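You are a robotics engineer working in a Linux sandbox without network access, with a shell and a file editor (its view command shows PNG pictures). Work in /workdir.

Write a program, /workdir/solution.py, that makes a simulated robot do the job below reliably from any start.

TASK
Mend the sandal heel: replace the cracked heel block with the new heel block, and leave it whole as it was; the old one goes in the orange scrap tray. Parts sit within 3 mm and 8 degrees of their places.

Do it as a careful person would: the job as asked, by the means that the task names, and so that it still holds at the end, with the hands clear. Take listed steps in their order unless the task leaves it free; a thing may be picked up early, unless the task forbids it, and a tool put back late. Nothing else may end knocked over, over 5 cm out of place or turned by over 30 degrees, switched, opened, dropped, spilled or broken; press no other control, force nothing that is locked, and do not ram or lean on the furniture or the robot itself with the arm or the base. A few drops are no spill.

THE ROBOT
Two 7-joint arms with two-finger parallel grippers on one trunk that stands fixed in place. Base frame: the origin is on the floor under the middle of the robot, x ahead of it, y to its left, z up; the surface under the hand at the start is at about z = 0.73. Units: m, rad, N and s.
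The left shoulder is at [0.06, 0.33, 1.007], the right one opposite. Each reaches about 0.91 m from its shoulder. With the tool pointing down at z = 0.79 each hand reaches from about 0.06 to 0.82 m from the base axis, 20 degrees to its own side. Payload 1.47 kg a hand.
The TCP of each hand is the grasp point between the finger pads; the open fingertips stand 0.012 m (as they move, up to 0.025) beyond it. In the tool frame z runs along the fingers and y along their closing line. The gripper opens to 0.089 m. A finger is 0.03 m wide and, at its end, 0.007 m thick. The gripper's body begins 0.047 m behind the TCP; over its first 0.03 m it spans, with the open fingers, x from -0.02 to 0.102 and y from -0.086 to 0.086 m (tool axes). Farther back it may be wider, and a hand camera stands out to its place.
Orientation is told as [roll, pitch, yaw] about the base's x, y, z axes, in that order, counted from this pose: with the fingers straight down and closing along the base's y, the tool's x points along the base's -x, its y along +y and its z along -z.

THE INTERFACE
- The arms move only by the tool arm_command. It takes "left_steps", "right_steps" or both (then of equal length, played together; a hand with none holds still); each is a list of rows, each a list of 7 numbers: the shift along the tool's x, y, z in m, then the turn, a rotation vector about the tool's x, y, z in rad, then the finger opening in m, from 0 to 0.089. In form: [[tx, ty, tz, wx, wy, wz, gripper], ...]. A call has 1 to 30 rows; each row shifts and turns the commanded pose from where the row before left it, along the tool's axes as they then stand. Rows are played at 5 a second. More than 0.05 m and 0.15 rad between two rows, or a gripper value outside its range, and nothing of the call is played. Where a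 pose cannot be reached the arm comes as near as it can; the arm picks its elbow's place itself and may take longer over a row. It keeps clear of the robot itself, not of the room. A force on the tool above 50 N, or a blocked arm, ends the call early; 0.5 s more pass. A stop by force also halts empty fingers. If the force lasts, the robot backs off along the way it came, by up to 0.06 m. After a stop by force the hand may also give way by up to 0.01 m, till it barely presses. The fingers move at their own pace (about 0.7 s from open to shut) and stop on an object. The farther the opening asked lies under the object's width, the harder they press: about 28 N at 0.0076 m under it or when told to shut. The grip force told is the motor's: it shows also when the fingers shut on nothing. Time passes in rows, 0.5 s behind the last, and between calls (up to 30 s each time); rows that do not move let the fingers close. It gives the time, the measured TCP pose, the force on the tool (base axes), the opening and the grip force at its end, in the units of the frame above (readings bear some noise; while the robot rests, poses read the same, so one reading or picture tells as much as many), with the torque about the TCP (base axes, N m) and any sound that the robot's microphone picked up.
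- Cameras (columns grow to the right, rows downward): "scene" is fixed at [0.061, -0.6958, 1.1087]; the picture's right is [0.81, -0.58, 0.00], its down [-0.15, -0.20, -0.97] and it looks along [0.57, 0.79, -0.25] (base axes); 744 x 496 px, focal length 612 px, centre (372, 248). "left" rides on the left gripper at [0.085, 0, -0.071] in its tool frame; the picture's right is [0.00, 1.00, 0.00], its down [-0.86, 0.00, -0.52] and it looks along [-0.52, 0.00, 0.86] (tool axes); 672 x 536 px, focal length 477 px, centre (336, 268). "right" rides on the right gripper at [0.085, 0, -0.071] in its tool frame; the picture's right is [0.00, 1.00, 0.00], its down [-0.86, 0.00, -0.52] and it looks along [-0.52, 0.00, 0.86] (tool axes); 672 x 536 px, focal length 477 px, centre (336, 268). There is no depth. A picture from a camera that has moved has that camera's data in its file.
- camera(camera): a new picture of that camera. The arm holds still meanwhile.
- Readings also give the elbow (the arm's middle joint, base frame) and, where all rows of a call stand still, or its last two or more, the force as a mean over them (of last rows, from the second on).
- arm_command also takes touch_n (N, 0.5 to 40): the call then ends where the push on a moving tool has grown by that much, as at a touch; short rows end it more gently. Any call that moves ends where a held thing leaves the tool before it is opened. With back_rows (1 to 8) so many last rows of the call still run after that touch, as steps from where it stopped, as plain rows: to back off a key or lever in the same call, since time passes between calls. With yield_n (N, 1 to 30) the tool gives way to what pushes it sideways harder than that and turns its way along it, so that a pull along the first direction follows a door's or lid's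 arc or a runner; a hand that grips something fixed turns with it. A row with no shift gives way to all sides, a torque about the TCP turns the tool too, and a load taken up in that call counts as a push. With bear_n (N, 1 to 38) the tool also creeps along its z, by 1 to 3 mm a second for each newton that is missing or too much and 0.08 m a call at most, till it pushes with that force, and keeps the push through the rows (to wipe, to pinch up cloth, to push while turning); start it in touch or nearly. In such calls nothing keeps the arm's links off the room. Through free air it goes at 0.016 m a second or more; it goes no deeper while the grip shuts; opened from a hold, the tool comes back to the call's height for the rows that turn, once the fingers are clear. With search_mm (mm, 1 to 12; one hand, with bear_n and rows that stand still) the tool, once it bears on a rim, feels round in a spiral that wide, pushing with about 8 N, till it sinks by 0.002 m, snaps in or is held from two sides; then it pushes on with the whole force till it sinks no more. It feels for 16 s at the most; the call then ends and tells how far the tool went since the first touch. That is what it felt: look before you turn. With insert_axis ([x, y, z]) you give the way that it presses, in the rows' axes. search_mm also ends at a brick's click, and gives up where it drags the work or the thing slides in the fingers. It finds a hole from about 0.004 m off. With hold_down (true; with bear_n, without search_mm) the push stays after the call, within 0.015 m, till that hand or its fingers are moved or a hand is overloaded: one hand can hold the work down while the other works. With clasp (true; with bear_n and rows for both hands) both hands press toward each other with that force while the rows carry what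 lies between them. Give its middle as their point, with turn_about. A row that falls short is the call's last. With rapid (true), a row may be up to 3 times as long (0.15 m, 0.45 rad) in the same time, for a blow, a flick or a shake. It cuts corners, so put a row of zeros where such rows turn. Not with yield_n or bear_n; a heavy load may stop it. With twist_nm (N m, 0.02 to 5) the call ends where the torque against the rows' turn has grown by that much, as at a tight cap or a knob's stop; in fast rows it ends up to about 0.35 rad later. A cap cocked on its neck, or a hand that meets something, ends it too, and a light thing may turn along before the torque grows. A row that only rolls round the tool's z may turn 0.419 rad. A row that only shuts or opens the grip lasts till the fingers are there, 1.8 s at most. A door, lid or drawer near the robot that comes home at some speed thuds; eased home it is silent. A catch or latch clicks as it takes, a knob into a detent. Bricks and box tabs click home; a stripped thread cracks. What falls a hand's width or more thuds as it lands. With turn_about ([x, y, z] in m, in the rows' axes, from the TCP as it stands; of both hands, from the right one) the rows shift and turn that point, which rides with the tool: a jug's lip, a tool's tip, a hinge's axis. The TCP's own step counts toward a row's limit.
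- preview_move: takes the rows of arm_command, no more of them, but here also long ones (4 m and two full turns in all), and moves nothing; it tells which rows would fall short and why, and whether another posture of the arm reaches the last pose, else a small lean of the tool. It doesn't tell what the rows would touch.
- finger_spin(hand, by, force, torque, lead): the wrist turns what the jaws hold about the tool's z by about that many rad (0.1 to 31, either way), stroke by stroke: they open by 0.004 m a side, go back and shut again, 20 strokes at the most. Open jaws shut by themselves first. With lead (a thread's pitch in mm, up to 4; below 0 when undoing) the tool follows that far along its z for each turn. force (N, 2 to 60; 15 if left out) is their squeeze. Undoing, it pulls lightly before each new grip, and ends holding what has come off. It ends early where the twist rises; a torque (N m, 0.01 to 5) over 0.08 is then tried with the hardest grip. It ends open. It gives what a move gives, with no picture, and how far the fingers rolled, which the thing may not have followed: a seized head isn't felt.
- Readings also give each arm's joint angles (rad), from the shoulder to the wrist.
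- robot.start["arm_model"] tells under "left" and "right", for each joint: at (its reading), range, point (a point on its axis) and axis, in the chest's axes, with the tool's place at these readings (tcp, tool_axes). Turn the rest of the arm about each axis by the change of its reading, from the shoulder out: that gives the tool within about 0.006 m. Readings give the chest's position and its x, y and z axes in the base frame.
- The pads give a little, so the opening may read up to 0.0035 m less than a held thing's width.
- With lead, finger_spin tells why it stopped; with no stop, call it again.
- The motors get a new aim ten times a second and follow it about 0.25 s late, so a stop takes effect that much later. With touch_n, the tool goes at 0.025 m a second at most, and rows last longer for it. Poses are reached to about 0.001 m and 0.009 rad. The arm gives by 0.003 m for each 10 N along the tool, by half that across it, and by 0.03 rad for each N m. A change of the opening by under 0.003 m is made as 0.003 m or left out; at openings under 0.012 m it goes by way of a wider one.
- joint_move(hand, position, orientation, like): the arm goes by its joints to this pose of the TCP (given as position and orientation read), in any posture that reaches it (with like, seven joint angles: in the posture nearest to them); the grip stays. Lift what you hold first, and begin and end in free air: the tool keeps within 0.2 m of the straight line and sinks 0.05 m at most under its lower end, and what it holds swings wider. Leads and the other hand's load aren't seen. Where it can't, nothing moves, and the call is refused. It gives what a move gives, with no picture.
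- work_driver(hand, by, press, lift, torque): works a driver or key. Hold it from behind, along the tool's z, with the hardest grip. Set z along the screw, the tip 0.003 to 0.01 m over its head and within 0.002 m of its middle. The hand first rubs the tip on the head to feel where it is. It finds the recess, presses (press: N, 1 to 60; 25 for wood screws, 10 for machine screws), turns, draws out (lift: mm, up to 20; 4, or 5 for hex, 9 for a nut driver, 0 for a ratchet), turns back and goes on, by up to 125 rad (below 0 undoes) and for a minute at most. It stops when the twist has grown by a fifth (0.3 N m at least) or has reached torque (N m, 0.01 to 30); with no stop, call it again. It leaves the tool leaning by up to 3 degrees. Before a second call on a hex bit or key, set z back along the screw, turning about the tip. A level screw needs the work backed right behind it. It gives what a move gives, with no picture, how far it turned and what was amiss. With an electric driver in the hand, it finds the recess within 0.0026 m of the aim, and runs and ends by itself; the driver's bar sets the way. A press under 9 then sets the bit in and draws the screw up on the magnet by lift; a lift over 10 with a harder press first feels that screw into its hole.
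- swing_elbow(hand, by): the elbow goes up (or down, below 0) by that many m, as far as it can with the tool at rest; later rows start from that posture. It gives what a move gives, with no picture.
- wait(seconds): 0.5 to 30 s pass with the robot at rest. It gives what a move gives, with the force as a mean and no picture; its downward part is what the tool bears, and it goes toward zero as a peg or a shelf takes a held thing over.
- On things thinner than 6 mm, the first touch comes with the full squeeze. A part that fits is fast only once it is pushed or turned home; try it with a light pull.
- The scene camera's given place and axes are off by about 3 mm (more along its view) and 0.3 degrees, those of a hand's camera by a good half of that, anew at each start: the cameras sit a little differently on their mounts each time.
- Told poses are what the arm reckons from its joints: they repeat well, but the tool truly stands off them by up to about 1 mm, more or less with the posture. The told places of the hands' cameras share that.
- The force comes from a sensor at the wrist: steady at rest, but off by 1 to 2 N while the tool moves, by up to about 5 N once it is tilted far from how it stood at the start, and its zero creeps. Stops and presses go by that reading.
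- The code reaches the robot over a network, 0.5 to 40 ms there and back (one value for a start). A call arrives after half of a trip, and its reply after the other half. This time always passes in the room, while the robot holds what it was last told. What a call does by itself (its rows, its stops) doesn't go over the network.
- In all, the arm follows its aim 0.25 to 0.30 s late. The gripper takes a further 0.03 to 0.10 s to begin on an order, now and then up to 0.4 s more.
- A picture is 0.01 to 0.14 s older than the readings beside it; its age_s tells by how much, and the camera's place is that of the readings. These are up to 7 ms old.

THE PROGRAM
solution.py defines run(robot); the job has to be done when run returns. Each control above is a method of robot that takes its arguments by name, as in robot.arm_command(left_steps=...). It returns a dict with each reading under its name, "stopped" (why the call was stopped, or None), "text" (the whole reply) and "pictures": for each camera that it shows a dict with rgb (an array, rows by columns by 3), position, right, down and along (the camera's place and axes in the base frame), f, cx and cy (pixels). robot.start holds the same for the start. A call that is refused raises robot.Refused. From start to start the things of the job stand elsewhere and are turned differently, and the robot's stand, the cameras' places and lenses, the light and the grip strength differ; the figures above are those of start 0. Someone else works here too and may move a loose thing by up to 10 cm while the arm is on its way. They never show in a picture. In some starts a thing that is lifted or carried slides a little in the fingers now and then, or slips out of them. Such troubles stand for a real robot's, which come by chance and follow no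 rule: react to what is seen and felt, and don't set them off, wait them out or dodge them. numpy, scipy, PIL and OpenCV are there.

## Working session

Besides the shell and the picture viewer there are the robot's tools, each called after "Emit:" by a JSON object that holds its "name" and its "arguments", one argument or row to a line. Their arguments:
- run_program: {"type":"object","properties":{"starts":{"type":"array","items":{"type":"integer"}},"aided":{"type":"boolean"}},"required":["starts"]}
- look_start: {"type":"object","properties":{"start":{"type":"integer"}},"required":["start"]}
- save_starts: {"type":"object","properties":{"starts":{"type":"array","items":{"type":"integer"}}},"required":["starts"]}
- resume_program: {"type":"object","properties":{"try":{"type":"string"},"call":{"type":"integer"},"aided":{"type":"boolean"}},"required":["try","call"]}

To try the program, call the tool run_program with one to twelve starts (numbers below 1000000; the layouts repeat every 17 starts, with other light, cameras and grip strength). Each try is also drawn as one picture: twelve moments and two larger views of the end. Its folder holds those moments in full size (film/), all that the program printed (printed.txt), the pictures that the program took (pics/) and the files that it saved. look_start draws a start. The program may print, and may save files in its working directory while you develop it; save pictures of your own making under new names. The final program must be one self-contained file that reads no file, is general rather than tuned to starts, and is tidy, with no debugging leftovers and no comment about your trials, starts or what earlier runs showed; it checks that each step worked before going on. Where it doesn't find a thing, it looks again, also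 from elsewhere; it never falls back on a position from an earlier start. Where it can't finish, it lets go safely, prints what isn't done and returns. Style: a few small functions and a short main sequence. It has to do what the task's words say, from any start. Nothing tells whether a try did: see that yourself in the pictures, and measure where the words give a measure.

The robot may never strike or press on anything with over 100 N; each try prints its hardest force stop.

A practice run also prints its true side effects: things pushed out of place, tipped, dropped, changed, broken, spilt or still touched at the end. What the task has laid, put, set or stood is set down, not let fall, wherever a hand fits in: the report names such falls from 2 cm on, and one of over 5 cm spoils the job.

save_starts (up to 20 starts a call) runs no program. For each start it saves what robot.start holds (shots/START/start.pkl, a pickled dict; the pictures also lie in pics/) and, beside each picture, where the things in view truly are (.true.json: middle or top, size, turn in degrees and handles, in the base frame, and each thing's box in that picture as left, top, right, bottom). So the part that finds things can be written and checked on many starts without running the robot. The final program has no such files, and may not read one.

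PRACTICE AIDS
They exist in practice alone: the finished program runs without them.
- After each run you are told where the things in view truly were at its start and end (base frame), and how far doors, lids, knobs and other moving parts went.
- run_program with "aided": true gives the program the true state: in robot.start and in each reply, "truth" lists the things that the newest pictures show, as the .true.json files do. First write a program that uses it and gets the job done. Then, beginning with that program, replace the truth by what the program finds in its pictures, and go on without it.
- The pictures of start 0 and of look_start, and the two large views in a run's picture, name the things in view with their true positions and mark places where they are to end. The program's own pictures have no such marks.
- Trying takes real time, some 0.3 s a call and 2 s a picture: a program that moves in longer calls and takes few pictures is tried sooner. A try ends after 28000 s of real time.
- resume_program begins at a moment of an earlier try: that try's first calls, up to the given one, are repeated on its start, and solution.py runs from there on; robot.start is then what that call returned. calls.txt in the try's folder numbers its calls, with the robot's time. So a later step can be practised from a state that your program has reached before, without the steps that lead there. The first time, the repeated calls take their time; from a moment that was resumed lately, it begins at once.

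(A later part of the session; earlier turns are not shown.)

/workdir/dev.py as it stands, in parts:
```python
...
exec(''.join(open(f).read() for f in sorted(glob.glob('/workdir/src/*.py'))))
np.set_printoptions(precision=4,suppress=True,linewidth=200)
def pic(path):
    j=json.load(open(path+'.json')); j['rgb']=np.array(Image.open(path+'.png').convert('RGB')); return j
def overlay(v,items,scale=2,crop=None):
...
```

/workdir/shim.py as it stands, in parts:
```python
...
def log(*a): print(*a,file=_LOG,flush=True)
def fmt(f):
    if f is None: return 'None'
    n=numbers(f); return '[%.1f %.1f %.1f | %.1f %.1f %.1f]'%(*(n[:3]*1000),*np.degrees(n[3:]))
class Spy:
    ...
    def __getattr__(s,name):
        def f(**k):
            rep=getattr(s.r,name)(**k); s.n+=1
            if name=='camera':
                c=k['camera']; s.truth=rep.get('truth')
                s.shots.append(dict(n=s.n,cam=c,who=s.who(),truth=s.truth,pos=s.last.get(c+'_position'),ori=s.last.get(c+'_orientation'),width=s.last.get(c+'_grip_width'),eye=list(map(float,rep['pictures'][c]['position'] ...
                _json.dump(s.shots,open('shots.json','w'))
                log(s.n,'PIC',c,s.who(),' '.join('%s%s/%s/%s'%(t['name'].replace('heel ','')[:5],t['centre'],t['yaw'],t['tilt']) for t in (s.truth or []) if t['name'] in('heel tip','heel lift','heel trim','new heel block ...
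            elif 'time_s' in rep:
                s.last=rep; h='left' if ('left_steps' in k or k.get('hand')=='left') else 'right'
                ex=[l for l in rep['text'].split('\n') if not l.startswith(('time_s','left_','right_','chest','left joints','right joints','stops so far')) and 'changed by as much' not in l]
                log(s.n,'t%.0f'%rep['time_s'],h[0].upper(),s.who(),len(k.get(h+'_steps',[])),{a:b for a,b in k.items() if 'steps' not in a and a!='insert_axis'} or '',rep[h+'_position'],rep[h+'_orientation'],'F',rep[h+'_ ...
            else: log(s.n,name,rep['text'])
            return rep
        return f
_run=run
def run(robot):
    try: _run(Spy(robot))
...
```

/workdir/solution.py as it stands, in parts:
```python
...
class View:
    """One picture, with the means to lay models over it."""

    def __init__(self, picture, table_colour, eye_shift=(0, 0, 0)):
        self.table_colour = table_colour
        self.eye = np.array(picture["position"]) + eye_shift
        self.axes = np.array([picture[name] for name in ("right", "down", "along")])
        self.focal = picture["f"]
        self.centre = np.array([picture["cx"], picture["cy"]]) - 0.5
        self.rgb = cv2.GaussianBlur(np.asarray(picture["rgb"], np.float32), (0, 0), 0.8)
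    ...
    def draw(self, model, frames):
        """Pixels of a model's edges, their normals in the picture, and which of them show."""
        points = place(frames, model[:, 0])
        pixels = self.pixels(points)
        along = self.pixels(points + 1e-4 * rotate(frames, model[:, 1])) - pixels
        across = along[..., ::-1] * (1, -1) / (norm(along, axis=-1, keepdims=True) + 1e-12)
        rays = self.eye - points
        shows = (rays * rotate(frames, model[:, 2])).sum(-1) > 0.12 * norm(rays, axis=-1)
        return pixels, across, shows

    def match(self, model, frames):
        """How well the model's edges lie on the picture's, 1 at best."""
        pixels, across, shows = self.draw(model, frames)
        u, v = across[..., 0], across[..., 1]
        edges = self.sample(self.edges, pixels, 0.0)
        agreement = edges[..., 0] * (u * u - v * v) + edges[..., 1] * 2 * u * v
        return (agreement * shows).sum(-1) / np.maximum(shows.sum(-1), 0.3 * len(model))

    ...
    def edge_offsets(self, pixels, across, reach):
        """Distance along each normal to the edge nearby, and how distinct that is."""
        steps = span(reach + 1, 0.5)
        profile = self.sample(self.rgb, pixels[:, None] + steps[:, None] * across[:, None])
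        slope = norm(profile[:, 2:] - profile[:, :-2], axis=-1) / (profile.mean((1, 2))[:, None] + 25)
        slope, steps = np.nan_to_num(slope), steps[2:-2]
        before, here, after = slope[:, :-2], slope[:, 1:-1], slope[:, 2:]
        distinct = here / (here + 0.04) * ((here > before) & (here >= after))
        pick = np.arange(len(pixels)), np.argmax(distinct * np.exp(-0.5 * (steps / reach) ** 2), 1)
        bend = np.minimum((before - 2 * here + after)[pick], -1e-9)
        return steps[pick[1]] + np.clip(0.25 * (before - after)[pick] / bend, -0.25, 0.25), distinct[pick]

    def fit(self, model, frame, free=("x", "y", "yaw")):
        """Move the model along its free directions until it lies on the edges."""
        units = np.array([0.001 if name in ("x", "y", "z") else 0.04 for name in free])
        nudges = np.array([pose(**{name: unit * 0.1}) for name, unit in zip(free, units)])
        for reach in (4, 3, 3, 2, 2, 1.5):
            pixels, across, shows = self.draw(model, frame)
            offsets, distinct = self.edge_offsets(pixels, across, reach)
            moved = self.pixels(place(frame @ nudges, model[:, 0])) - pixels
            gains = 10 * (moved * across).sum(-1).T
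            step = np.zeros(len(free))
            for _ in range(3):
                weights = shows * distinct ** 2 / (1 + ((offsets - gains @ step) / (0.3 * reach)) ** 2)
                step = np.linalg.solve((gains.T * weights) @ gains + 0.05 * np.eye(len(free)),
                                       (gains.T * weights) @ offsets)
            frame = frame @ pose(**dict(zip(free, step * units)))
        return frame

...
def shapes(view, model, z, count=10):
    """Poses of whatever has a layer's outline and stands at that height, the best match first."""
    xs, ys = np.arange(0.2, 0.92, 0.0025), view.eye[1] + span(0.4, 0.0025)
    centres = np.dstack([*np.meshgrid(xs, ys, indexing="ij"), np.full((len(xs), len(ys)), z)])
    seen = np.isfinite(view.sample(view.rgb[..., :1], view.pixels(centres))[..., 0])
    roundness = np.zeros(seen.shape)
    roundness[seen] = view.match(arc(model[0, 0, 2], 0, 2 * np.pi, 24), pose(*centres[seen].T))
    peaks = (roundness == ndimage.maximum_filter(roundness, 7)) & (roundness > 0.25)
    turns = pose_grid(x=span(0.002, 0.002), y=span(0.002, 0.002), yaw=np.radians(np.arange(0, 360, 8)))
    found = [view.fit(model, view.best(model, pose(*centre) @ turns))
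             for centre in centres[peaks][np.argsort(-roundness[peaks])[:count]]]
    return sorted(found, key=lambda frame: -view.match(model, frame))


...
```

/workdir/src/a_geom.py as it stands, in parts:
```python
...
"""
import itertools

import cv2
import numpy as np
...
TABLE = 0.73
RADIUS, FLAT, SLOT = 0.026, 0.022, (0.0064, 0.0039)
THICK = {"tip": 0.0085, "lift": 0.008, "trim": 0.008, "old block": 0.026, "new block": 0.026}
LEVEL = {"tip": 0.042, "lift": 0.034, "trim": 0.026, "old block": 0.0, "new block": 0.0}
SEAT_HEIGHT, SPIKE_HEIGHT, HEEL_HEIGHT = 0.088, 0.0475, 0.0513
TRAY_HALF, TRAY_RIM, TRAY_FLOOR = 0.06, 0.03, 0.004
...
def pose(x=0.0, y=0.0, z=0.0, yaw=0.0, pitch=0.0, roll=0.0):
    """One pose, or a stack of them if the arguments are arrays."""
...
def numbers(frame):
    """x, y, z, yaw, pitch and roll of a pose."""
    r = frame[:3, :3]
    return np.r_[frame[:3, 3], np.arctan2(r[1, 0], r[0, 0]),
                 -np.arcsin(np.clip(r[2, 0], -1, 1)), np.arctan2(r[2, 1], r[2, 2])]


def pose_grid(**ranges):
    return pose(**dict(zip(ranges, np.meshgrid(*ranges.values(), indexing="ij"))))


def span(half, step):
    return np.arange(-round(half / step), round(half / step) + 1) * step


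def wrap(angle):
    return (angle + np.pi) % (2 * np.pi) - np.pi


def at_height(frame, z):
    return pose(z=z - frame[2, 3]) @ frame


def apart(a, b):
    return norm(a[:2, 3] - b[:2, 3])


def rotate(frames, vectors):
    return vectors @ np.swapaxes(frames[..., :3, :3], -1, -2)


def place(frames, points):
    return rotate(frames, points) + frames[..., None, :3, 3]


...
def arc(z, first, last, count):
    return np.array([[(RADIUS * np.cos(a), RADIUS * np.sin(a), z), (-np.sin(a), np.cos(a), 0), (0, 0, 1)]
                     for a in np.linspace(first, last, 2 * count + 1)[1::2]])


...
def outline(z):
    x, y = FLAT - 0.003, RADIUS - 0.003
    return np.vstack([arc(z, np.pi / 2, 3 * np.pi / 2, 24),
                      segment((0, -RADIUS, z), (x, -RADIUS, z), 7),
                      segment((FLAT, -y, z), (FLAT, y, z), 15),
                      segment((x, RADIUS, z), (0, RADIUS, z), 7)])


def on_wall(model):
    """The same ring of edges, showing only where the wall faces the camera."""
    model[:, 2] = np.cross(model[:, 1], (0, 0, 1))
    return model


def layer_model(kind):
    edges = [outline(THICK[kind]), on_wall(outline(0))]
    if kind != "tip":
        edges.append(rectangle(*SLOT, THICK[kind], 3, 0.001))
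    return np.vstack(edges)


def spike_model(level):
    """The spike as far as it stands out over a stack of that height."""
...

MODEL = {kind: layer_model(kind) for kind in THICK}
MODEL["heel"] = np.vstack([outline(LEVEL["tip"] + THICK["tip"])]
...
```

View /workdir/v/m2.png

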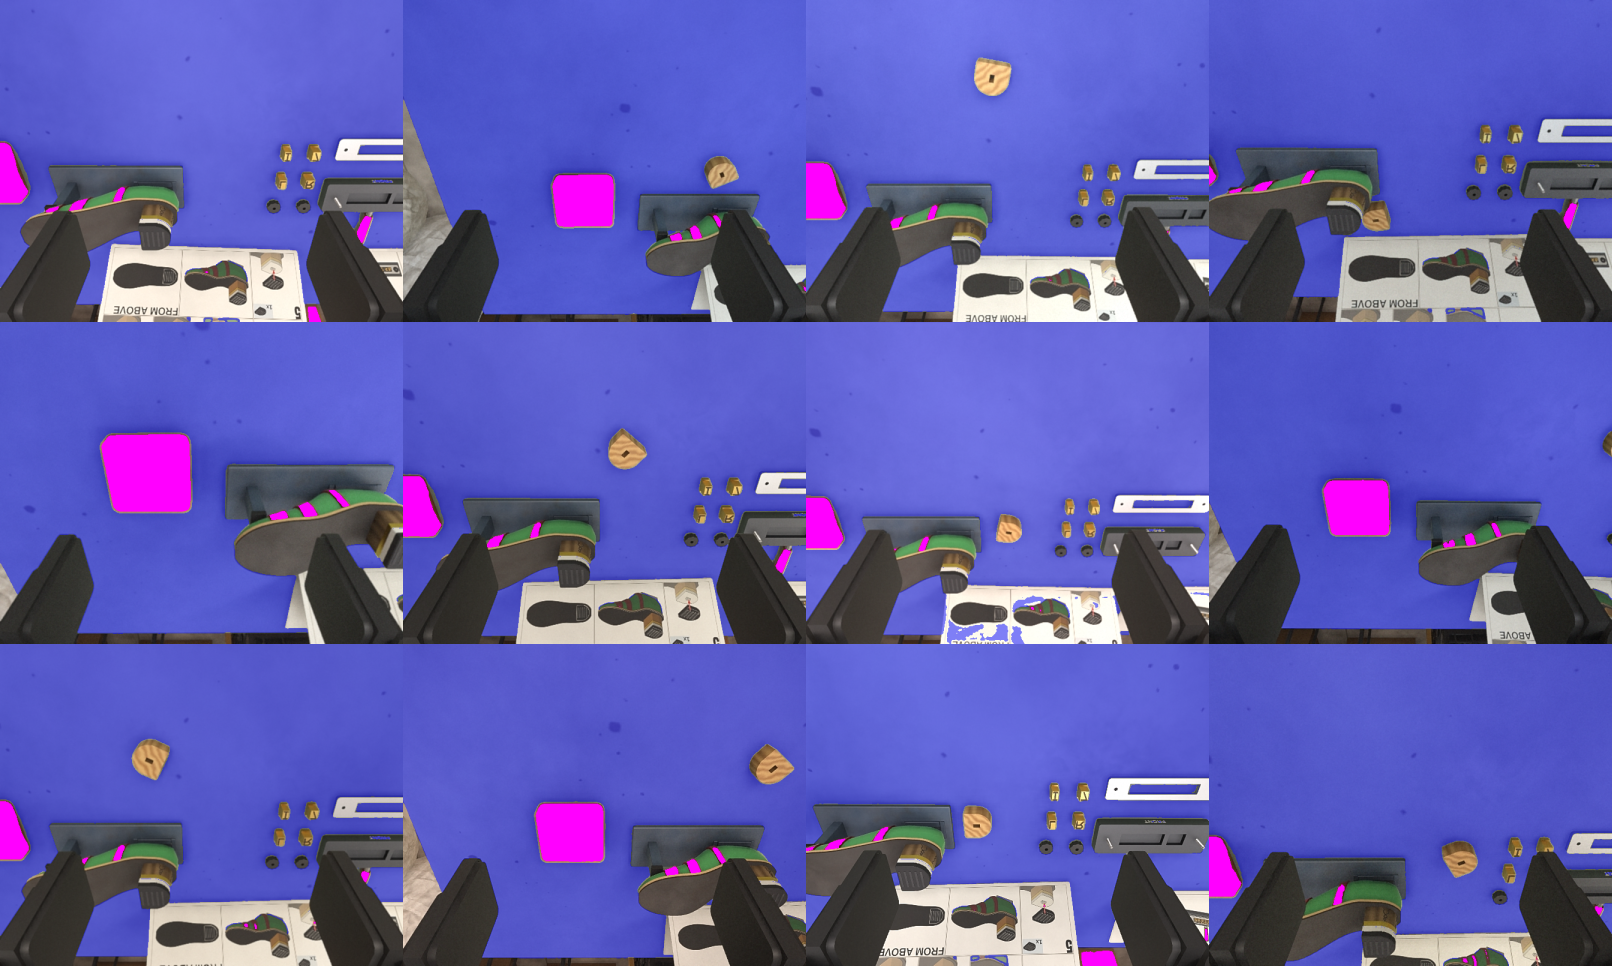

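```bash
cd /workdir && mkdir -p old && cp -r src old/src_1 && python3 - <<'EOF'
import re
a=open('src/a_geom.py').read()
a=a.replace("import itertools\n\nimport cv2","import itertools\n\nimport cv2")
a=a[:a.index("MODEL = {kind")]+'''def heel_model(stack):
    """The edges of a heel with these layers on it, the lowest first."""
    if not stack:
        return spike_model(0)
    top = LEVEL[stack[-1]] + THICK[stack[-1]]
    edges = [outline(top)] + [on_wall(outline(LEVEL[kind])) for kind in stack]
    return np.vstack(edges if "tip" in stack else edges + [spike_model(top)] * 3)


MODEL = {kind: layer_model(kind) for kind in THICK}
'''
open('src/a_geom.py','w').write(a)
EOF
cat > src/b_view.py <<'EOF'


# ------------------------------------------------------------------ seeing

CELL = 0.0025
GRID = np.dstack(np.meshgrid(np.arange(0.2, 1.0, CELL), np.arange(-0.55, 0.65, CELL), TABLE, indexing="ij"))

# Logarithms of red, green and blue, relative to the table's.
TINT = {"tip": (-1.0, -1.1, -0.95), "lift": (0.15, 0.1, 0.2), "trim": (0.08, -0.17, -0.85),
        "old block": (-0.15, -0.4, -0.48), "new block": (0.12, -0.17, -0.42)}


class View:
    """One picture, with the means to lay models over it."""

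    def __init__(self, picture, table_colour, eye_shift=(0, 0, 0)):
        self.table_colour = table_colour
        self.eye = np.array(picture["position"]) + eye_shift
        self.axes = np.array([picture[name] for name in ("right", "down", "along")])
        self.focal = picture["f"]
        self.centre = np.array([picture["cx"], picture["cy"]]) - 0.5
        self.rgb = cv2.GaussianBlur(np.asarray(picture["rgb"], np.float32), (0, 0), 0.8)
        tone = np.log(cv2.GaussianBlur(self.rgb, (0, 0), 0.8) + 25)
        down, right = np.gradient(tone, axis=(0, 1))
        doubled = np.dstack([(right ** 2 - down ** 2).mean(2), (2 * right * down).mean(2)])
        self.edges = doubled / ((right ** 2 + down ** 2).mean(2)[..., None] + 0.015 ** 2)

    def pixels(self, points):
        local = (points - self.eye) @ self.axes.T
        return local[..., :2] / np.maximum(local[..., 2:], 1e-3) * self.focal + self.centre

    @staticmethod
    def sample(image, pixels, outside=np.nan):
        where = [pixels[..., 1], pixels[..., 0]]
        return np.stack([ndimage.map_coordinates(image[..., i], where, order=1, cval=outside)
                         for i in range(image.shape[2])], -1)

    def tint(self, points):
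        return np.log((self.sample(self.rgb, self.pixels(points), 0.0) + 10) / (self.table_colour + 10))

    def draw(self, model, frames):
        """Pixels of a model's edges, their normals in the picture, and which of them show."""
        points = place(frames, model[:, 0])
        pixels = self.pixels(points)
        along = self.pixels(points + 1e-4 * rotate(frames, model[:, 1])) - pixels
        across = along[..., ::-1] * (1, -1) / (norm(along, axis=-1, keepdims=True) + 1e-12)
        rays = self.eye - points
        shows = (rays * rotate(frames, model[:, 2])).sum(-1) > 0.12 * norm(rays, axis=-1)
        return pixels, across, shows

    def match(self, model, frames):
        """How well the model's edges lie on the picture's, 1 at best."""
        pixels, across, shows = self.draw(model, frames)
        u, v = across[..., 0], across[..., 1]
        edges = self.sample(self.edges, pixels, 0.0)
        agreement = edges[..., 0] * (u * u - v * v) + edges[..., 1] * 2 * u * v
        return (agreement * shows).sum(-1) / np.maximum(shows.sum(-1), 0.3 * len(model))

    def best(self, model, frames):
        return frames[np.argmax(self.match(model, frames))]

    def edge_offsets(self, pixels, across, reach):
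        """Distance along each normal to the edge nearby, and how distinct that is."""
        steps = span(reach + 1, 0.5)
        profile = self.sample(self.rgb, pixels[:, None] + steps[:, None] * across[:, None])
        slope = norm(profile[:, 2:] - profile[:, :-2], axis=-1) / (profile.mean((1, 2))[:, None] + 25)
        slope, steps = np.nan_to_num(slope), steps[2:-2]
        before, here, after = slope[:, :-2], slope[:, 1:-1], slope[:, 2:]
        distinct = here / (here + 0.04) * ((here > before) & (here >= after))
        pick = np.arange(len(pixels)), np.argmax(distinct * np.exp(-0.5 * (steps / reach) ** 2), 1)
        bend = np.minimum((before - 2 * here + after)[pick], -1e-9)
        return steps[pick[1]] + np.clip(0.25 * (before - after)[pick] / bend, -0.25, 0.25), distinct[pick]

    def fit(self, model, frame, free=("x", "y", "yaw")):
        """Move the model along its free directions until it lies on the edges."""
        units = np.array([0.001 if name in ("x", "y", "z") else 0.04 for name in free])
        nudges = np.array([pose(**{name: unit * 0.1}) for name, unit in zip(free, units)])
        for reach in (4, 3, 3, 2, 2, 1.5):
            pixels, across, shows = self.draw(model, frame)
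            offsets, distinct = self.edge_offsets(pixels, across, reach)
            moved = self.pixels(place(frame @ nudges, model[:, 0])) - pixels
            gains = 10 * (moved * across).sum(-1).T
            step = np.zeros(len(free))
            for _ in range(3):
                weights = shows * distinct ** 2 / (1 + ((offsets - gains @ step) / (0.3 * reach)) ** 2)
                step = np.linalg.solve((gains.T * weights) @ gains + 0.05 * np.eye(len(free)),
                                       (gains.T * weights) @ offsets)
            frame = frame @ pose(**dict(zip(free, step * units)))
        return frame

    def track(self, model, guess, free=("x", "y", "yaw")):
        """The model's pose, given one that is a few millimetres off."""
        shifts = pose_grid(x=span(0.008, 0.001), y=span(0.008, 0.001))
        return self.fit(model, self.best(model, guess @ shifts), free)


def shapes(view, model, z, count=12):
    """Poses of whatever has a layer's outline and stands at that height, the best match first."""
    centres = GRID + (0, 0, z - TABLE)
    seen = np.isfinite(view.sample(view.rgb[..., :1], view.pixels(centres))[..., 0])
    roundness = np.zeros(seen.shape)
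    roundness[seen] = view.match(arc(model[0, 0, 2], 0, 2 * np.pi, 24), pose(*centres[seen].T))
    peaks = (roundness == ndimage.maximum_filter(roundness, 7)) & (roundness > 0.25)
    turns = pose_grid(x=span(0.002, 0.002), y=span(0.002, 0.002), yaw=np.radians(np.arange(0, 360, 8)))
    found = [view.fit(model, view.best(model, pose(*centre) @ turns))
             for centre in centres[peaks][np.argsort(-roundness[peaks])[:count]]]
    return sorted(found, key=lambda frame: -view.match(model, frame))


def face_tint(view, kind, frame):
    return np.median(view.tint(place(frame, outline(THICK[kind])[:, 0] * (0.7, 0.7, 1))), 0)


def is_layer(view, kind, frame):
    """Whether the picture shows that layer's shape and colour there."""
    tint = face_tint(view, kind, frame)
    return view.match(MODEL[kind], frame) > 0.6 and min(TINT, key=lambda name: norm(TINT[name] - tint)) == kind


def see_layer(view, kind):
    return next((frame for frame in shapes(view, MODEL[kind], TABLE) if is_layer(view, kind, frame)), None)


def see_heel(view, stack):
    model = heel_model(stack)
    return next((seat for seat in shapes(view, model, TABLE + SEAT_HEIGHT)
                 if view.match(model, seat) > 0.65 and is_layer(view, "tip", seat @ pose(z=LEVEL["tip"]))), None)


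def see_tray(view):
    red, green, _ = np.moveaxis(view.tint(GRID + (0, 0, TRAY_RIM)), -1, 0)
    patches, count = ndimage.label(ndimage.binary_opening((red - green > 0.42) & (red > -0.6)))
    for patch in range(1, count + 1):
        centre, sides, angle = cv2.minAreaRect(GRID[patches == patch][:, :2].astype(np.float32))
        if np.abs(np.array(sides) - 2 * TRAY_HALF).max() < 0.012:
            return pose(*centre, TABLE + TRAY_FLOOR, np.radians(angle))
    return None


def see_bare_table(view):
    red, green, blue = np.moveaxis(view.tint(GRID), -1, 0)
    bare = (np.abs(2 * green - red - blue) < 0.09) & (np.abs(red - blue) < 0.12) & (np.abs(green + 0.24) < 0.36)
    return ndimage.binary_opening(ndimage.median_filter(bare, 5), iterations=3)
EOF
cat > src/c_hand.py <<'EOF'


# ------------------------------------------------------------------- hands

OPEN, WIDE = 0.066, 0.089
PAD_DEPTH, SHUT_DEPTH = 0.0228, 0.0246      # fingertips under the TCP: on a layer, and shut
TRAVEL = TABLE + 0.20
TOOL_AXES = np.array([1, -1, -1])


class Stuck(Exception):
    """The job can't go on."""


class Slipped(Exception):
    """A layer is not in the fingers that should hold it."""


class Hand:
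    def __init__(self, robot, side):
        self.robot, self.side = robot, side
        start = robot.start
        self.shoulder = np.add(start["chest position"], start["arm_model"][side]["point"][0])
        self.outward = np.sign(self.shoulder[1])
        self.rest = pose(0.40, 0.42 * self.outward, TABLE + 0.27, -self.outward * np.pi / 2)
        self.eye_shift = np.zeros(3)
        self.table_colour = np.median(start["pictures"][side]["rgb"][:180].reshape(-1, 3), 0)
        self.opening = WIDE
        self.held = None                    # the held layer's pose in the hand's frame
        self.read(start)
        self.aim = self.pose

    def read(self, reply):
        self.text, self.stopped = reply["text"], reply["stopped"]
        self.pose = pose(*reply[self.side + "_position"], *reply[self.side + "_orientation"][::-1]) @ pose(yaw=np.pi)
        self.force = np.array(reply[self.side + "_contact_force"])
        self.width = reply[self.side + "_grip_width"]

    def look(self):
        picture = self.robot.camera(camera=self.side)["pictures"][self.side]
        return View(picture, self.table_colour, rotate(self.pose, self.eye_shift))

    def bearing(self, frame):
        return np.arctan2(frame[1, 3] - self.shoulder[1], frame[0, 3] - self.shoulder[0])

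    def twist(self, frame):
        """The last joint's angle, roughly: zero with the camera away from the shoulder."""
        return wrap(numbers(frame)[3] - self.bearing(frame))

    def within_reach(self, frame):
        """The pose, drawn back toward the shoulder as far as the wrist needs."""
        wrist = frame[:3, 3] + 0.247 * frame[:3, 2] - self.shoulder
        limit = 0.076 + np.sqrt(0.64 ** 2 - wrist[2] ** 2)
        return pose(*(wrist[:2] * min(0, limit / norm(wrist[:2]) - 1))) @ frame

    def can_reach(self, frame):
        above = pose(z=0.05) @ frame
        return (abs(self.twist(frame)) < 2.55 and norm(frame[:2, 3] - self.shoulder[:2]) > 0.25
                and apart(above, self.within_reach(above)) < 0.001)

    def play(self, steps, **options):
        rows = [[*(step[:3, 3] * TOOL_AXES), *(Rotation.from_matrix(step[:3, :3]).as_rotvec() * TOOL_AXES),
                 self.opening] for step in steps]
        self.read(self.robot.arm_command(**{self.side + "_steps": np.array(rows).tolist()}, **options))

    def move(self, goal, step=0.03, touch=None):
        """Go straight to a pose. With touch, stop at that force and tell whether it was met."""
        ends = np.array([numbers(self.aim), numbers(goal)])
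        ends[:, 3] = [self.bearing(frame) + self.twist(frame) for frame in (self.aim, goal)]
        change = ends[1] - ends[0]
        frames = pose(*np.linspace(*ends, 2 + int(max(norm(change[:3]) / step, np.abs(change[3:]).sum() / 0.14))).T)
        steps = inv(frames[:-1]) @ frames[1:]
        for first in range(0, len(steps), 30):
            self.play(steps[first:first + 30], **({"touch_n": touch} if touch else {}))
            if self.stopped:
                break
        miss = numbers(inv(goal) @ self.pose)
        arrived = not self.stopped and norm(miss[:3]) < 0.008 and norm(miss[3:]) < 0.05
        self.aim = goal.copy()
        if not arrived:
            self.aim[:3, 3] = self.pose[:3, 3]
            if norm(miss[3:]) > 0.02:
                self.aim = self.pose
        self.check_hold()
        if not arrived and not (touch and self.stopped):
            raise Stuck(f"the {self.side} hand can't get where it has to go")
        return not arrived

    def check_hold(self):
        if self.held is not None and self.width < self.opening + 0.003:
            self.held = None
            raise Slipped

    def settle(self, goal):
        """Go to a pose, then take out what the arm's friction left over."""
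        self.move(goal, 0.01)
        for _ in range(3):
            miss = goal[:3, 3] - self.pose[:3, 3]
            if np.abs(miss).max() > 0.0006:
                self.move(pose(*(0.6 * miss)) @ self.aim)

    def shift(self, z, step=0.03, touch=None):
        return self.move(pose(z=z) @ self.aim, step, touch)

    def travel(self, goal, height=TRAVEL):
        """Go up, across and down to a pose."""
        if self.aim[2, 3] < height - 0.005:
            self.move(self.within_reach(at_height(self.aim, height)))
        if goal[2, 3] < height - 0.005:
            self.move(self.within_reach(at_height(goal, height)))
        self.move(self.within_reach(goal))

    def grip(self, opening):
        self.opening, self.held = opening, None
        self.play([pose()])

    def press(self, force, **options):
        """Bear straight down on what is under the fingers."""
        down = rotate(inv(self.pose), np.array([0, 0, -1.0])) * TOOL_AXES
        self.play([pose()] * 8, bear_n=force, insert_axis=down.tolist(), **options)

    def ease_off(self):
        self.press(1)
        self.aim = self.pose
        self.shift(0.025, 0.01)

    def retire(self):
        if apart(self.aim, self.rest) > 0.02:
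            self.travel(self.rest)
EOF
cat > src/d_bench.py <<'EOF'


# --------------------------------------------------------------- the bench

def slab(x_from, x_to, half_y, z):
    xs, ys = np.linspace(x_from, x_to, 2 + int((x_to - x_from) / 0.008)), np.linspace(-half_y, half_y, 17)
    return np.array([(x, y, z) for x in xs for y in ys])


# The underside of an open hand: fingers, knuckles, palm, camera and back.
HULL = np.vstack([slab(-0.016, 0.016, 0.046, -0.022), slab(-0.016, 0.016, 0.053, 0.0),
                  slab(-0.016, 0.016, 0.06, 0.025), slab(-0.01, 0.01, 0.071, 0.043), slab(-0.01, 0.01, 0.08, 0.058),
                  slab(-0.022, 0.038, 0.055, 0.045), slab(0.04, 0.11, 0.022, 0.06), slab(-0.056, -0.02, 0.02, 0.08)])

# Boxes round the cradle, the sandal and the spike, in the seat's frame: x from, x to, half width, height.
SANDAL = [(-0.04, 0.212, 0.05, 0.012), (-0.037, 0.0, 0.022, 0.088), (-0.025, 0.03, 0.035, 0.088),
          (0.03, 0.08, 0.04, 0.115), (0.08, 0.21, 0.047, 0.138), (-0.006, 0.006, 0.004, 0.137)]


def footprint(frame, x_from, x_to, half_y):
    x, y, _ = np.moveaxis(place(inv(frame), GRID), -1, 0)
    return (x > x_from) & (x < x_to) & (np.abs(y) < half_y)


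def around(frame, radius):
    return norm(GRID[..., :2] - frame[:2, 3], axis=-1) < radius


def grip_pose(kind, turn=0.0, pitch=0.0):
    """The hand's pose in the frame of a layer that it grips."""
    crosswise = abs(np.sin(turn)) > 0.5
    fingertips = max(0.002, THICK[kind] - 0.014) + 0.012 * abs(np.sin(pitch))
    return pose((FLAT - RADIUS) / 2 if crosswise else 0.01, 0, fingertips, turn, pitch) @ pose(z=PAD_DEPTH)


class Bench:
    """What is known of the things on the table, and the hands that work there."""

    def __init__(self, robot):
        self.left, self.right = self.hands = Hand(robot, "left"), Hand(robot, "right")
        self.first_views = [View(robot.start["pictures"][hand.side], hand.table_colour) for hand in self.hands]
        self.bare = np.any([see_bare_table(view) for view in self.first_views], 0)
        self.stack = ["old block", "trim", "lift", "tip"]
        self.loose = {}
        self.seat = self.tray = None

    def go(self, hand, goal):
        """Take one hand to a pose, with the other out of its way."""
        (self.right if hand is self.left else self.left).retire()
        hand.travel(goal)

    def look(self, hand, goal):
        self.go(hand, goal)
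        view = hand.look()
        self.bare |= see_bare_table(view)
        return view

    def tour(self, near):
        """Views from above a place, then from all over the table, the nearest first."""
        stations = sorted(pose_grid(x=(0.42, 0.62), y=(-0.25, -0.07, 0.07, 0.25)), key=lambda at: apart(at, near))
        for at in [near] + stations:
            hand = self.left if at[1, 3] > 0 else self.right
            for yaw in (-np.pi / 2, np.pi / 3):
                hand.opening = WIDE
                yield self.look(hand, pose(*at[:2, 3], TABLE + 0.28, hand.outward * yaw))

    def search(self, name, detect, near):
        for view in self.tour(near):
            found = detect(view)
            if found is not None:
                return found
        raise Stuck(f"the {name} is nowhere to be seen")

    def relief(self, but):
        """An upper bound on the height of everything on the table but one layer."""
        known = self.bare | footprint(self.seat, -0.06, 0.23, 0.07) | around(self.tray, 0.1)
        for frame in self.loose.values():
            known |= around(frame, 0.047)
        heights = np.where(known, 0, np.minimum(0.03 + 1.6 * CELL * ndimage.distance_transform_edt(~known), 0.27))
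        boxes = [(self.seat, *box) for box in SANDAL] + [(self.tray, -TRAY_HALF, TRAY_HALF, TRAY_HALF, TRAY_RIM)]
        layers = {kind: self.seat @ pose(z=LEVEL[kind]) for kind in self.stack} | self.loose
        boxes += [(frame, -RADIUS, FLAT, RADIUS, frame[2, 3] + THICK[kind] - TABLE)
                  for kind, frame in layers.items() if kind != but]
        for *box, height in boxes:
            heights = np.maximum(heights, height * footprint(*box))
        return TABLE + heights

    def clearance(self, kind, frames):
        """For each pose of a hand, how far it keeps from everything but that layer, up to 15 mm."""
        relief = self.relief(kind)
        points = place(np.array(frames), HULL)
        cells = np.round((points[..., :2] - GRID[0, 0, :2]) / CELL).astype(int).clip(0, np.array(relief.shape) - 1)
        clear = [(ndimage.maximum_filter(relief, 2 * n + 1)[cells[..., 0], cells[..., 1]] < points[..., 2]).all(-1)
                 for n in range(7)]
        return CELL * (np.sum(clear, 0) - 1)
EOF
cat > src/e_job.py <<'EOF'


# ----------------------------------------------------------------- the job

TURNS = (0.0, np.pi, np.pi / 2, -np.pi / 2)
HANDOVER = pose(0.45, 0.0, TABLE)


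def over_heel(bench, turn=0.0):
    return bench.seat @ pose(z=0.112, yaw=turn) @ pose(x=0.01)


def touch_tip(bench):
    """Bring the left hand's shut fingers down on the middle of the tip; gives its height."""
    hand = bench.left
    hand.grip(0)
    hand.settle(bench.seat @ pose(z=HEEL_HEIGHT + SHUT_DEPTH + 0.007))
    if not hand.shift(-0.015, 0.001, touch=3):
        raise Stuck("the heel's tip can't be felt")
    return hand.pose[2, 3] - SHUT_DEPTH


def survey(bench):
    """Find the heel, the tray and the new block."""
    def first(name, detect, near):
        found = [frame for frame in map(detect, bench.first_views) if frame is not None]
        return found[0] if found else bench.search(name, detect, near)

    bench.tray = first("scrap tray", see_tray, pose(0.6, -0.15))
    bench.seat = bench.search("heel", lambda view: see_heel(view, bench.stack), pose(0.62, 0.07))
    bench.loose["new block"] = first("new block", lambda view: see_layer(view, "new block"), pose(0.62, 0.07))


def calibrate(bench):
    """See the heel from both ends and feel its height: that tells where the left camera truly sits."""
    hand, model = bench.left, heel_model(bench.stack)
    hand.opening = WIDE
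    back, front = [bench.look(hand, over_heel(bench, turn)).track(model, bench.seat, ("x", "y", "z", "yaw"))
                   for turn in (np.pi, 0.0)]
    middle = front @ pose(*numbers(inv(front) @ back) / 2)
    bench.seat = at_height(middle, bench.seat[2, 3])
    bench.seat = at_height(middle, touch_tip(bench) - HEEL_HEIGHT)
    hand.eye_shift = rotate(inv(hand.pose), bench.seat[:3, 3] - front[:3, 3])
    hand.shift(0.03)


def grasp(hand, layer, grip):
    """Come down round a layer and take hold of it."""
    goal = layer @ grip
    hand.move(pose(z=0.02) @ goal, 0.015)
    if hand.move(goal, 0.005, touch=6):
        raise Slipped
    hand.settle(goal)
    held = inv(hand.pose) @ layer
    width = 2 * RADIUS if abs(grip[0, 0]) > 0.5 else RADIUS + FLAT
    hand.grip(width - 0.009)
    if abs(hand.width - width) > 0.004:
        raise Slipped
    hand.held = inv(grip)


def see_held(view, hand, kind):
    """Measure how the layer now sits in the fingers."""
    guess = hand.pose @ pose(z=-PAD_DEPTH) @ pose_grid(x=span(0.008, 0.001), z=span(0.006, 0.001), pitch=span(0.3, 0.05)) \
        @ pose(z=PAD_DEPTH) @ hand.held
    found = view.fit(MODEL[kind], view.best(MODEL[kind], guess), ("x", "y", "z", "yaw", "pitch"))
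    log('   held', kind, fmt(inv(hand.held) @ inv(hand.pose) @ found), view.match(MODEL[kind], found))


def pull_tip(bench):
    """Pull the gripped tip off while the right hand bears on the sole."""
    hand = bench.right
    spot = bench.seat @ pose(0.08, 0, 0.02)
    hold = pose(*spot[:3, 3], hand.bearing(spot) + np.pi / 2, 0, -0.7) @ pose(z=SHUT_DEPTH)
    free = pose(z=0.02) @ bench.left.aim
    hand.opening = 0
    hand.travel(hold @ pose(z=0.12))
    hand.move(pose(z=0.025) @ hold, 0.015)
    try:
        if not hand.shift(-0.04, 0.002, touch=3):
            raise Stuck("the sole can't be felt")
        for force in (10, 22, 35):
            hand.press(force, hold_down=True)
            if not bench.left.move(free, 0.002, touch=force + 5):
                return
        raise Stuck("the tip doesn't come off")
    finally:
        hand.ease_off()
        hand.move(hold @ pose(z=0.12))


def unstack(bench, kind):
    hand, turn = bench.left, np.pi if kind == "tip" else 0.0
    hand.opening = OPEN
    bench.seat = bench.look(hand, over_heel(bench, turn)).track(heel_model(bench.stack), bench.seat, ("x", "y"))
    grasp(hand, bench.seat @ pose(z=LEVEL[kind]), grip_pose(kind, turn))
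    bench.stack.remove(kind)
    if kind == "tip":
        pull_tip(bench)
    elif hand.shift(SPIKE_HEIGHT - LEVEL[kind] + 0.004, 0.005, touch=6):
        raise Slipped
    return hand


def mount_pose(bench, kind, held):
    return bench.seat @ pose(z=LEVEL[kind]) @ inv(held)


def can_deliver(bench, hand, kind, held, goal):
    if goal == "heel":
        return hand is bench.left and hand.can_reach(mount_pose(bench, kind, held))
    return goal == "table" or hand.can_reach(pose(*bench.tray[:2, 3], TABLE + 0.04, hand.bearing(bench.tray)))


def choose_grip(bench, kind, goal):
    """The hand and grip with most room, favouring upright ones that take the layer to its goal at once."""
    layer = bench.loose[kind]
    options = [(hand, grip_pose(kind, turn, pitch), 0.01 * abs(pitch) + 0.001 * index)
               for hand in bench.hands for index, turn in enumerate(TURNS) for pitch in span(0.4, 0.2)]
    room = bench.clearance(kind, [layer @ grip for _, grip, _ in options])
    merits = [(free - cost + 0.008 * can_deliver(bench, hand, kind, inv(grip), goal), index)
              for index, ((hand, grip, cost), free) in enumerate(zip(options, room))
              if free >= 0 and hand.can_reach(layer @ grip)]
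    if not merits:
        raise Stuck(f"there is no room to take the {kind}")
    log('   grip', kind, options[max(merits)[1]][0].side, fmt(options[max(merits)[1]][1]), room[max(merits)[1]])
    return options[max(merits)[1]][:2]


def pick_up(bench, kind, goal):
    hand, grip = choose_grip(bench, kind, goal)
    hand.opening = OPEN
    view = bench.look(hand, pose(z=0.06) @ bench.loose[kind] @ grip)
    layer = view.track(MODEL[kind], bench.loose[kind])
    log('   pick', kind, fmt(layer), view.match(MODEL[kind], layer), face_tint(view, kind, layer))
    if not is_layer(view, kind, layer):
        raise Slipped
    grasp(hand, layer, grip)
    del bench.loose[kind]
    hand.shift(0.05, 0.015)
    return hand


def set_down(hand):
    """Lower the held layer until it rests, and let go of it."""
    if not hand.shift(-0.025, 0.002, touch=3):
        raise Stuck("nothing bears the layer that is being set down")
    hand.grip(OPEN)
    hand.shift(0.06, 0.015)


def park(bench, hand, kind, wish):
    """Lay the held layer on bare table, near the place wished for."""
    view = bench.look(hand, at_height(wish @ inv(hand.held), TRAVEL + 0.03))
    see_held(view, hand, kind)
    room = CELL * ndimage.distance_transform_edt(bench.bare & (bench.relief(kind) <= TABLE))
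    spots = GRID[::4, ::4][room[::4, ::4] > 0.07]
    spots = [pose(*spot, numbers(wish)[3]) for spot in spots[np.argsort(norm(spots - wish[:3, 3], axis=1))[:300]]]
    goals = [spot @ inv(hand.held) for spot in spots]
    for spot, goal, free in zip(spots, goals, bench.clearance(kind, goals)):
        if free > 0.012 and hand.can_reach(goal):
            bench.go(hand, pose(z=0.012) @ goal)
            set_down(hand)
            return spot
    raise Stuck(f"there is no room to lay the {kind} down")


def scrap(bench, hand, kind):
    for _ in range(2):
        view = bench.look(hand, pose(*bench.tray[:2, 3], TRAVEL + 0.07, hand.bearing(bench.tray)))
        tray = see_tray(view)
        log('   tray', fmt(tray))
        if tray is None:
            raise Stuck("tray")
        bench.tray = tray
    see_held(view, hand, kind)
    spot = min((bench.tray @ pose(yaw=turn) for turn in TURNS), key=lambda at: abs(hand.twist(at @ inv(hand.held))))
    bench.go(hand, pose(z=0.012) @ spot @ inv(hand.held))
    set_down(hand)
    return spot


def mount(bench, kind):
    hand = bench.left
    for attempt in range(4):
        clear = pose(z=SPIKE_HEIGHT - LEVEL[kind] + 0.012) @ mount_pose(bench, kind, hand.held)
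        back = pose(*(-0.026 * clear[:2, 0])) @ clear
        view = bench.look(hand, back)
        see_held(view, hand, kind)
        bench.seat = view.track(heel_model(bench.stack), bench.seat, ("x", "y"))
        log('   seat', fmt(bench.seat), view.match(heel_model(bench.stack), bench.seat))
        goal = mount_pose(bench, kind, hand.held)
        hand.settle(pose(z=SPIKE_HEIGHT - LEVEL[kind] + 0.004) @ goal)
        hand.move(at_height(hand.aim, goal[2, 3] - 0.008), 0.002, touch=5)
        short = hand.pose[2, 3] - goal[2, 3]
        log('   short', short)
        if short < 0.003:
            hand.grip(OPEN)
            hand.travel(over_heel(bench))
            return bench.seat @ pose(z=LEVEL[kind])
        hand.move(at_height(hand.aim, clear[2, 3]), 0.005)
    raise Stuck(f"the {kind} doesn't go onto the spike")


def locate(bench, hand, kind, guess):
    """See where a layer has come to lie: on the heel, in the tray or on the table."""
    view = hand.look()
    layer = view.track(MODEL[kind], guess)
    log('   locate', kind, fmt(layer), view.match(MODEL[kind], layer), face_tint(view, kind, layer))
    if not is_layer(view, kind, layer):
        layer = bench.search(kind, lambda view: see_layer(view, kind), guess)
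    if apart(layer, bench.seat) < 0.01:
        bench.stack.append(kind)
        return "heel"
    bench.loose[kind] = layer
    return "tray" if apart(layer, bench.tray) < 0.045 else "table"


def bring(bench, kind, goal):
    """Get a layer to the heel, the tray or the table, wherever it is and whatever befalls it."""
    for _ in range(8):
        try:
            hand = unstack(bench, kind) if kind in bench.stack else pick_up(bench, kind, goal)
            if not can_deliver(bench, hand, kind, hand.held, goal):
                laid = park(bench, hand, kind, HANDOVER)
            elif goal == "heel":
                laid = mount(bench, kind)
            elif goal == "tray":
                laid = scrap(bench, hand, kind)
            else:
                laid = park(bench, hand, kind, at_height(pose(-0.16, 0.08) @ bench.seat, TABLE))
        except Slipped:
            log('SLIPPED', kind)
            for hand in bench.hands:
                hand.robot.camera(camera=hand.side)
            raise Stuck("slip")
        if locate(bench, hand, kind, laid) == goal:
            return
    raise Stuck(f"the {kind} can't be brought to the {goal}")


def press_tip_home(bench):
    hand = bench.left
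    log('   top', touch_tip(bench) - bench.seat[2, 3] - HEEL_HEIGHT)
    for force in (14, 20, 26, 32, 38):
        hand.press(force)
        if "snap" in hand.text:
            break
    hand.ease_off()
    log('   top', touch_tip(bench) - bench.seat[2, 3] - HEEL_HEIGHT)
    hand.shift(0.03)


def run(robot):
    bench = Bench(robot)
    survey(bench)
    calibrate(bench)
    log('   seat', fmt(bench.seat), bench.left.eye_shift)
    for kind in ("tip", "lift", "trim"):
        bring(bench, kind, "table")
    bring(bench, "old block", "tray")
    for kind in ("new block", "trim", "lift", "tip"):
        bring(bench, kind, "heel")
    press_tip_home(bench)
    bench.left.retire()
EOF
cat > build.sh <<'EOF'
cd /workdir && cat src/*.py shim.py > solution.py && python3 -m py_compile solution.py && wc -l solution.py
EOF
chmod +x build.sh
python3 - <<'EOF'
s=open('/workdir/shim.py').read()
s=s.replace("""' '.join('%s%s/%s/%s'%(t['name'].replace('heel ','')[:5],t['centre'],t['yaw'],t['tilt']) for t in (s.truth or []) if t['name'] in('heel tip','heel lift','heel trim','new heel block','cracked heel block','lasted sandal','scrap tray')).replace('0.','.').replace(', ',',')""","""' '.join('%s%s/%d/%d'%(t['name'].replace('heel ','')[:4],[round(c*1000) for c in t['centre']],t['yaw'],t['tilt']) for t in (s.truth or []) if t['name'] in('heel tip','heel lift','heel trim','new heel block','cracked heel block','lasted sandal','scrap tray')).replace(', ',',')""")
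s=s.replace("'STOP' if rep['stopped'] else ''","'STOP:'+rep['stopped'][:70] if rep['stopped'] else ''")
s=s.replace("_run=run\n","np.set_printoptions(precision=4,suppress=True,linewidth=200)\n_run=run\n")
open('/workdir/shim.py','w').write(s)
EOF
./build.sh; python3 --version
```

```text
800 solution.py
Python 3.13.15
```

Emit:
{"name": "run_program", "arguments": {
  "starts": [2,5],
  "aided": true
}}

```text
start 2: the program crashed; ended at 334 s after 198 calls; force stops 0; side effects: none; picture: runs/009_start2/film.png
truly, at the start (base frame, m): new heel block middle [0.537, 0.259, 0.743], turned 115.0 degrees; heel trim middle [0.61, 0.132, 0.848], turned -90.0 degrees; heel lift middle [0.61, 0.132, 0.856], turned -90.0 degrees; heel tip middle [0.61, 0.132, 0.865], turned -90.0 degrees; cracked heel block middle [0.61, 0.132, 0.831], turned -90.0 degrees; orange scrap tray top [0.57, -0.195, 0.734], turned -90.0 degrees; letter i slug middle [0.53, 0.355, 0.742], turned -90.0 degrees; figure seven slug middle [0.53, 0.405, 0.742], turned -90.0 degrees; letter l slug middle [0.59, 0.355, 0.742], turned -90.0 degrees; letter r slug middle [0.59, 0.405, 0.742], turned -90.0 degrees; lasted sandal middle [0.61, 0.042, 0.804], turned -90.0 degrees; thumb nut middle [0.655, 0.35, 0.738], turned 180.0 degrees; thumb nut middle [0.655, 0.41, 0.738], turned 180.0 degrees; keeper plate middle [0.525, 0.547, 0.734], turned -90.0 degrees; scrap tray middle [0.57, -0.195, 0.745], turned -90.0 degrees; heeling cradle middle [0.61, 0.045, 0.777], turned -90.0 degrees
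truly, at the end (base frame, m): new heel block middle [0.609, 0.132, 0.831], turned -90.0 degrees; heel trim middle [0.61, 0.132, 0.848], turned -90.0 degrees; heel lift middle [0.42, 0.123, 0.734], turned -90.0 degrees; heel tip middle [0.45, 0.212, 0.734], turned -90.0 degrees; cracked heel block middle [0.572, -0.195, 0.747], turned -180.0 degrees; orange scrap tray top [0.57, -0.195, 0.734], turned -90.0 degrees; letter i slug middle [0.53, 0.355, 0.742], turned -90.0 degrees; scrap tray middle [0.57, -0.195, 0.745], turned -90.0 degrees; letter r slug middle [0.59, 0.405, 0.742], turned -90.0 degrees; letter l slug middle [0.59, 0.355, 0.742], turned -90.0 degrees; thumb nut middle [0.655, 0.41, 0.738], turned 180.0 degrees; thumb nut middle [0.655, 0.35, 0.738], turned 180.0 degrees; lasted sandal middle [0.61, 0.043, 0.804], turned -90.0 degrees; heeling cradle middle [0.61, 0.045, 0.777], turned -90.0 degrees
Traceback (most recent call last):
  File "solution.py", line 799, in run
    try: _run(Spy(robot))
         ~~~~^^^^^^^^^^^^
  File "solution.py", line 766, in run
    bring(bench, kind, "heel")
    ~~~~~^^^^^^^^^^^^^^^^^^^^^
  File "solution.py", line 740, in bring
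    if locate(bench, hand, kind, laid) == goal:
       ~~~~~~^^^^^^^^^^^^^^^^^^^^^^^^^
  File "solution.py", line 714, in locate
    layer = bench.search(kind, lambda view: see_layer(view, kind), guess)
  File "solution.py", line 480, in search
    raise Stuck(f"the {name} is nowhere to be seen")
<run_path>.Stuck: the trim is nowhere to be seen

start 5: the program crashed; ended at 264 s after 191 calls; force stops 0; side effects: none; picture: runs/009_start5/film.png
truly, at the start (base frame, m): new heel block middle [0.712, 0.158, 0.743], turned 101.0 degrees; heel trim middle [0.61, 0.133, 0.848], turned -90.0 degrees; heel lift middle [0.61, 0.133, 0.856], turned -90.0 degrees; heel tip middle [0.61, 0.133, 0.865], turned -90.0 degrees; cracked heel block middle [0.61, 0.132, 0.831], turned -90.0 degrees; orange scrap tray top [0.57, -0.195, 0.734], turned -90.0 degrees; lasted sandal middle [0.61, 0.042, 0.804], turned -90.0 degrees; letter i slug middle [0.53, 0.355, 0.742], turned -90.0 degrees; figure seven slug middle [0.53, 0.405, 0.742], turned -90.0 degrees; letter l slug middle [0.59, 0.355, 0.742], turned -90.0 degrees; scrap tray middle [0.57, -0.195, 0.745], turned -90.0 degrees; letter r slug middle [0.59, 0.405, 0.742], turned -90.0 degrees
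truly, at the end (base frame, m): new heel block middle [0.61, 0.133, 0.831], turned -90.0 degrees; heel trim middle [0.609, 0.133, 0.848], turned -90.0 degrees; heel lift middle [0.61, 0.134, 0.856], turned -90.0 degrees; heel tip middle [0.372, 0.169, 0.734], turned -85.0 degrees; cracked heel block middle [0.567, -0.192, 0.747], turned 0.0 degrees; letter i slug middle [0.53, 0.355, 0.742], turned -90.0 degrees; letter l slug middle [0.59, 0.355, 0.742], turned -90.0 degrees; figure seven slug middle [0.53, 0.405, 0.742], turned -90.0 degrees; lasted sandal middle [0.61, 0.043, 0.804], turned -90.0 degrees; heeling cradle middle [0.61, 0.045, 0.777], turned -90.0 degrees; letter r slug middle [0.59, 0.405, 0.742], turned -90.0 degrees; thumb nut middle [0.655, 0.35, 0.738], turned -180.0 degrees; thumb nut middle [0.655, 0.41, 0.738], turned -180.0 degrees; scrap tray middle [0.57, -0.195, 0.745], turned -90.0 degrees; type holder middle [0.671, 0.547, 0.753], turned -90.0 degrees; heel leaflet middle [0.872, 0.297, 0.863], turned -89.0 degrees
Traceback (most recent call last):
  File "solution.py", line 726, in bring
    hand = unstack(bench, kind) if kind in bench.stack else pick_up(bench, kind, goal)
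                                                            ~~~~~~~^^^^^^^^^^^^^^^^^^^
  File "solution.py", line 641, in pick_up
    grasp(hand, layer, grip)
    ~~~~~^^^^^^^^^^^^^^^^^^^
  File "solution.py", line 561, in grasp
    raise Slipped
<run_path>.Slipped

During handling of the above exception, another exception occurred:

Traceback (most recent call last):
  File "solution.py", line 799, in run
    try: _run(Spy(robot))
         ~~~~^^^^^^^^^^^^
  File "solution.py", line 766, in run
    bring(bench, kind, "heel")
    ~~~~~^^^^^^^^^^^^^^^^^^^^^
  File "solution.py", line 739, in bring
    raise Stuck("slip")
<run_path>.Stuck: slip
```

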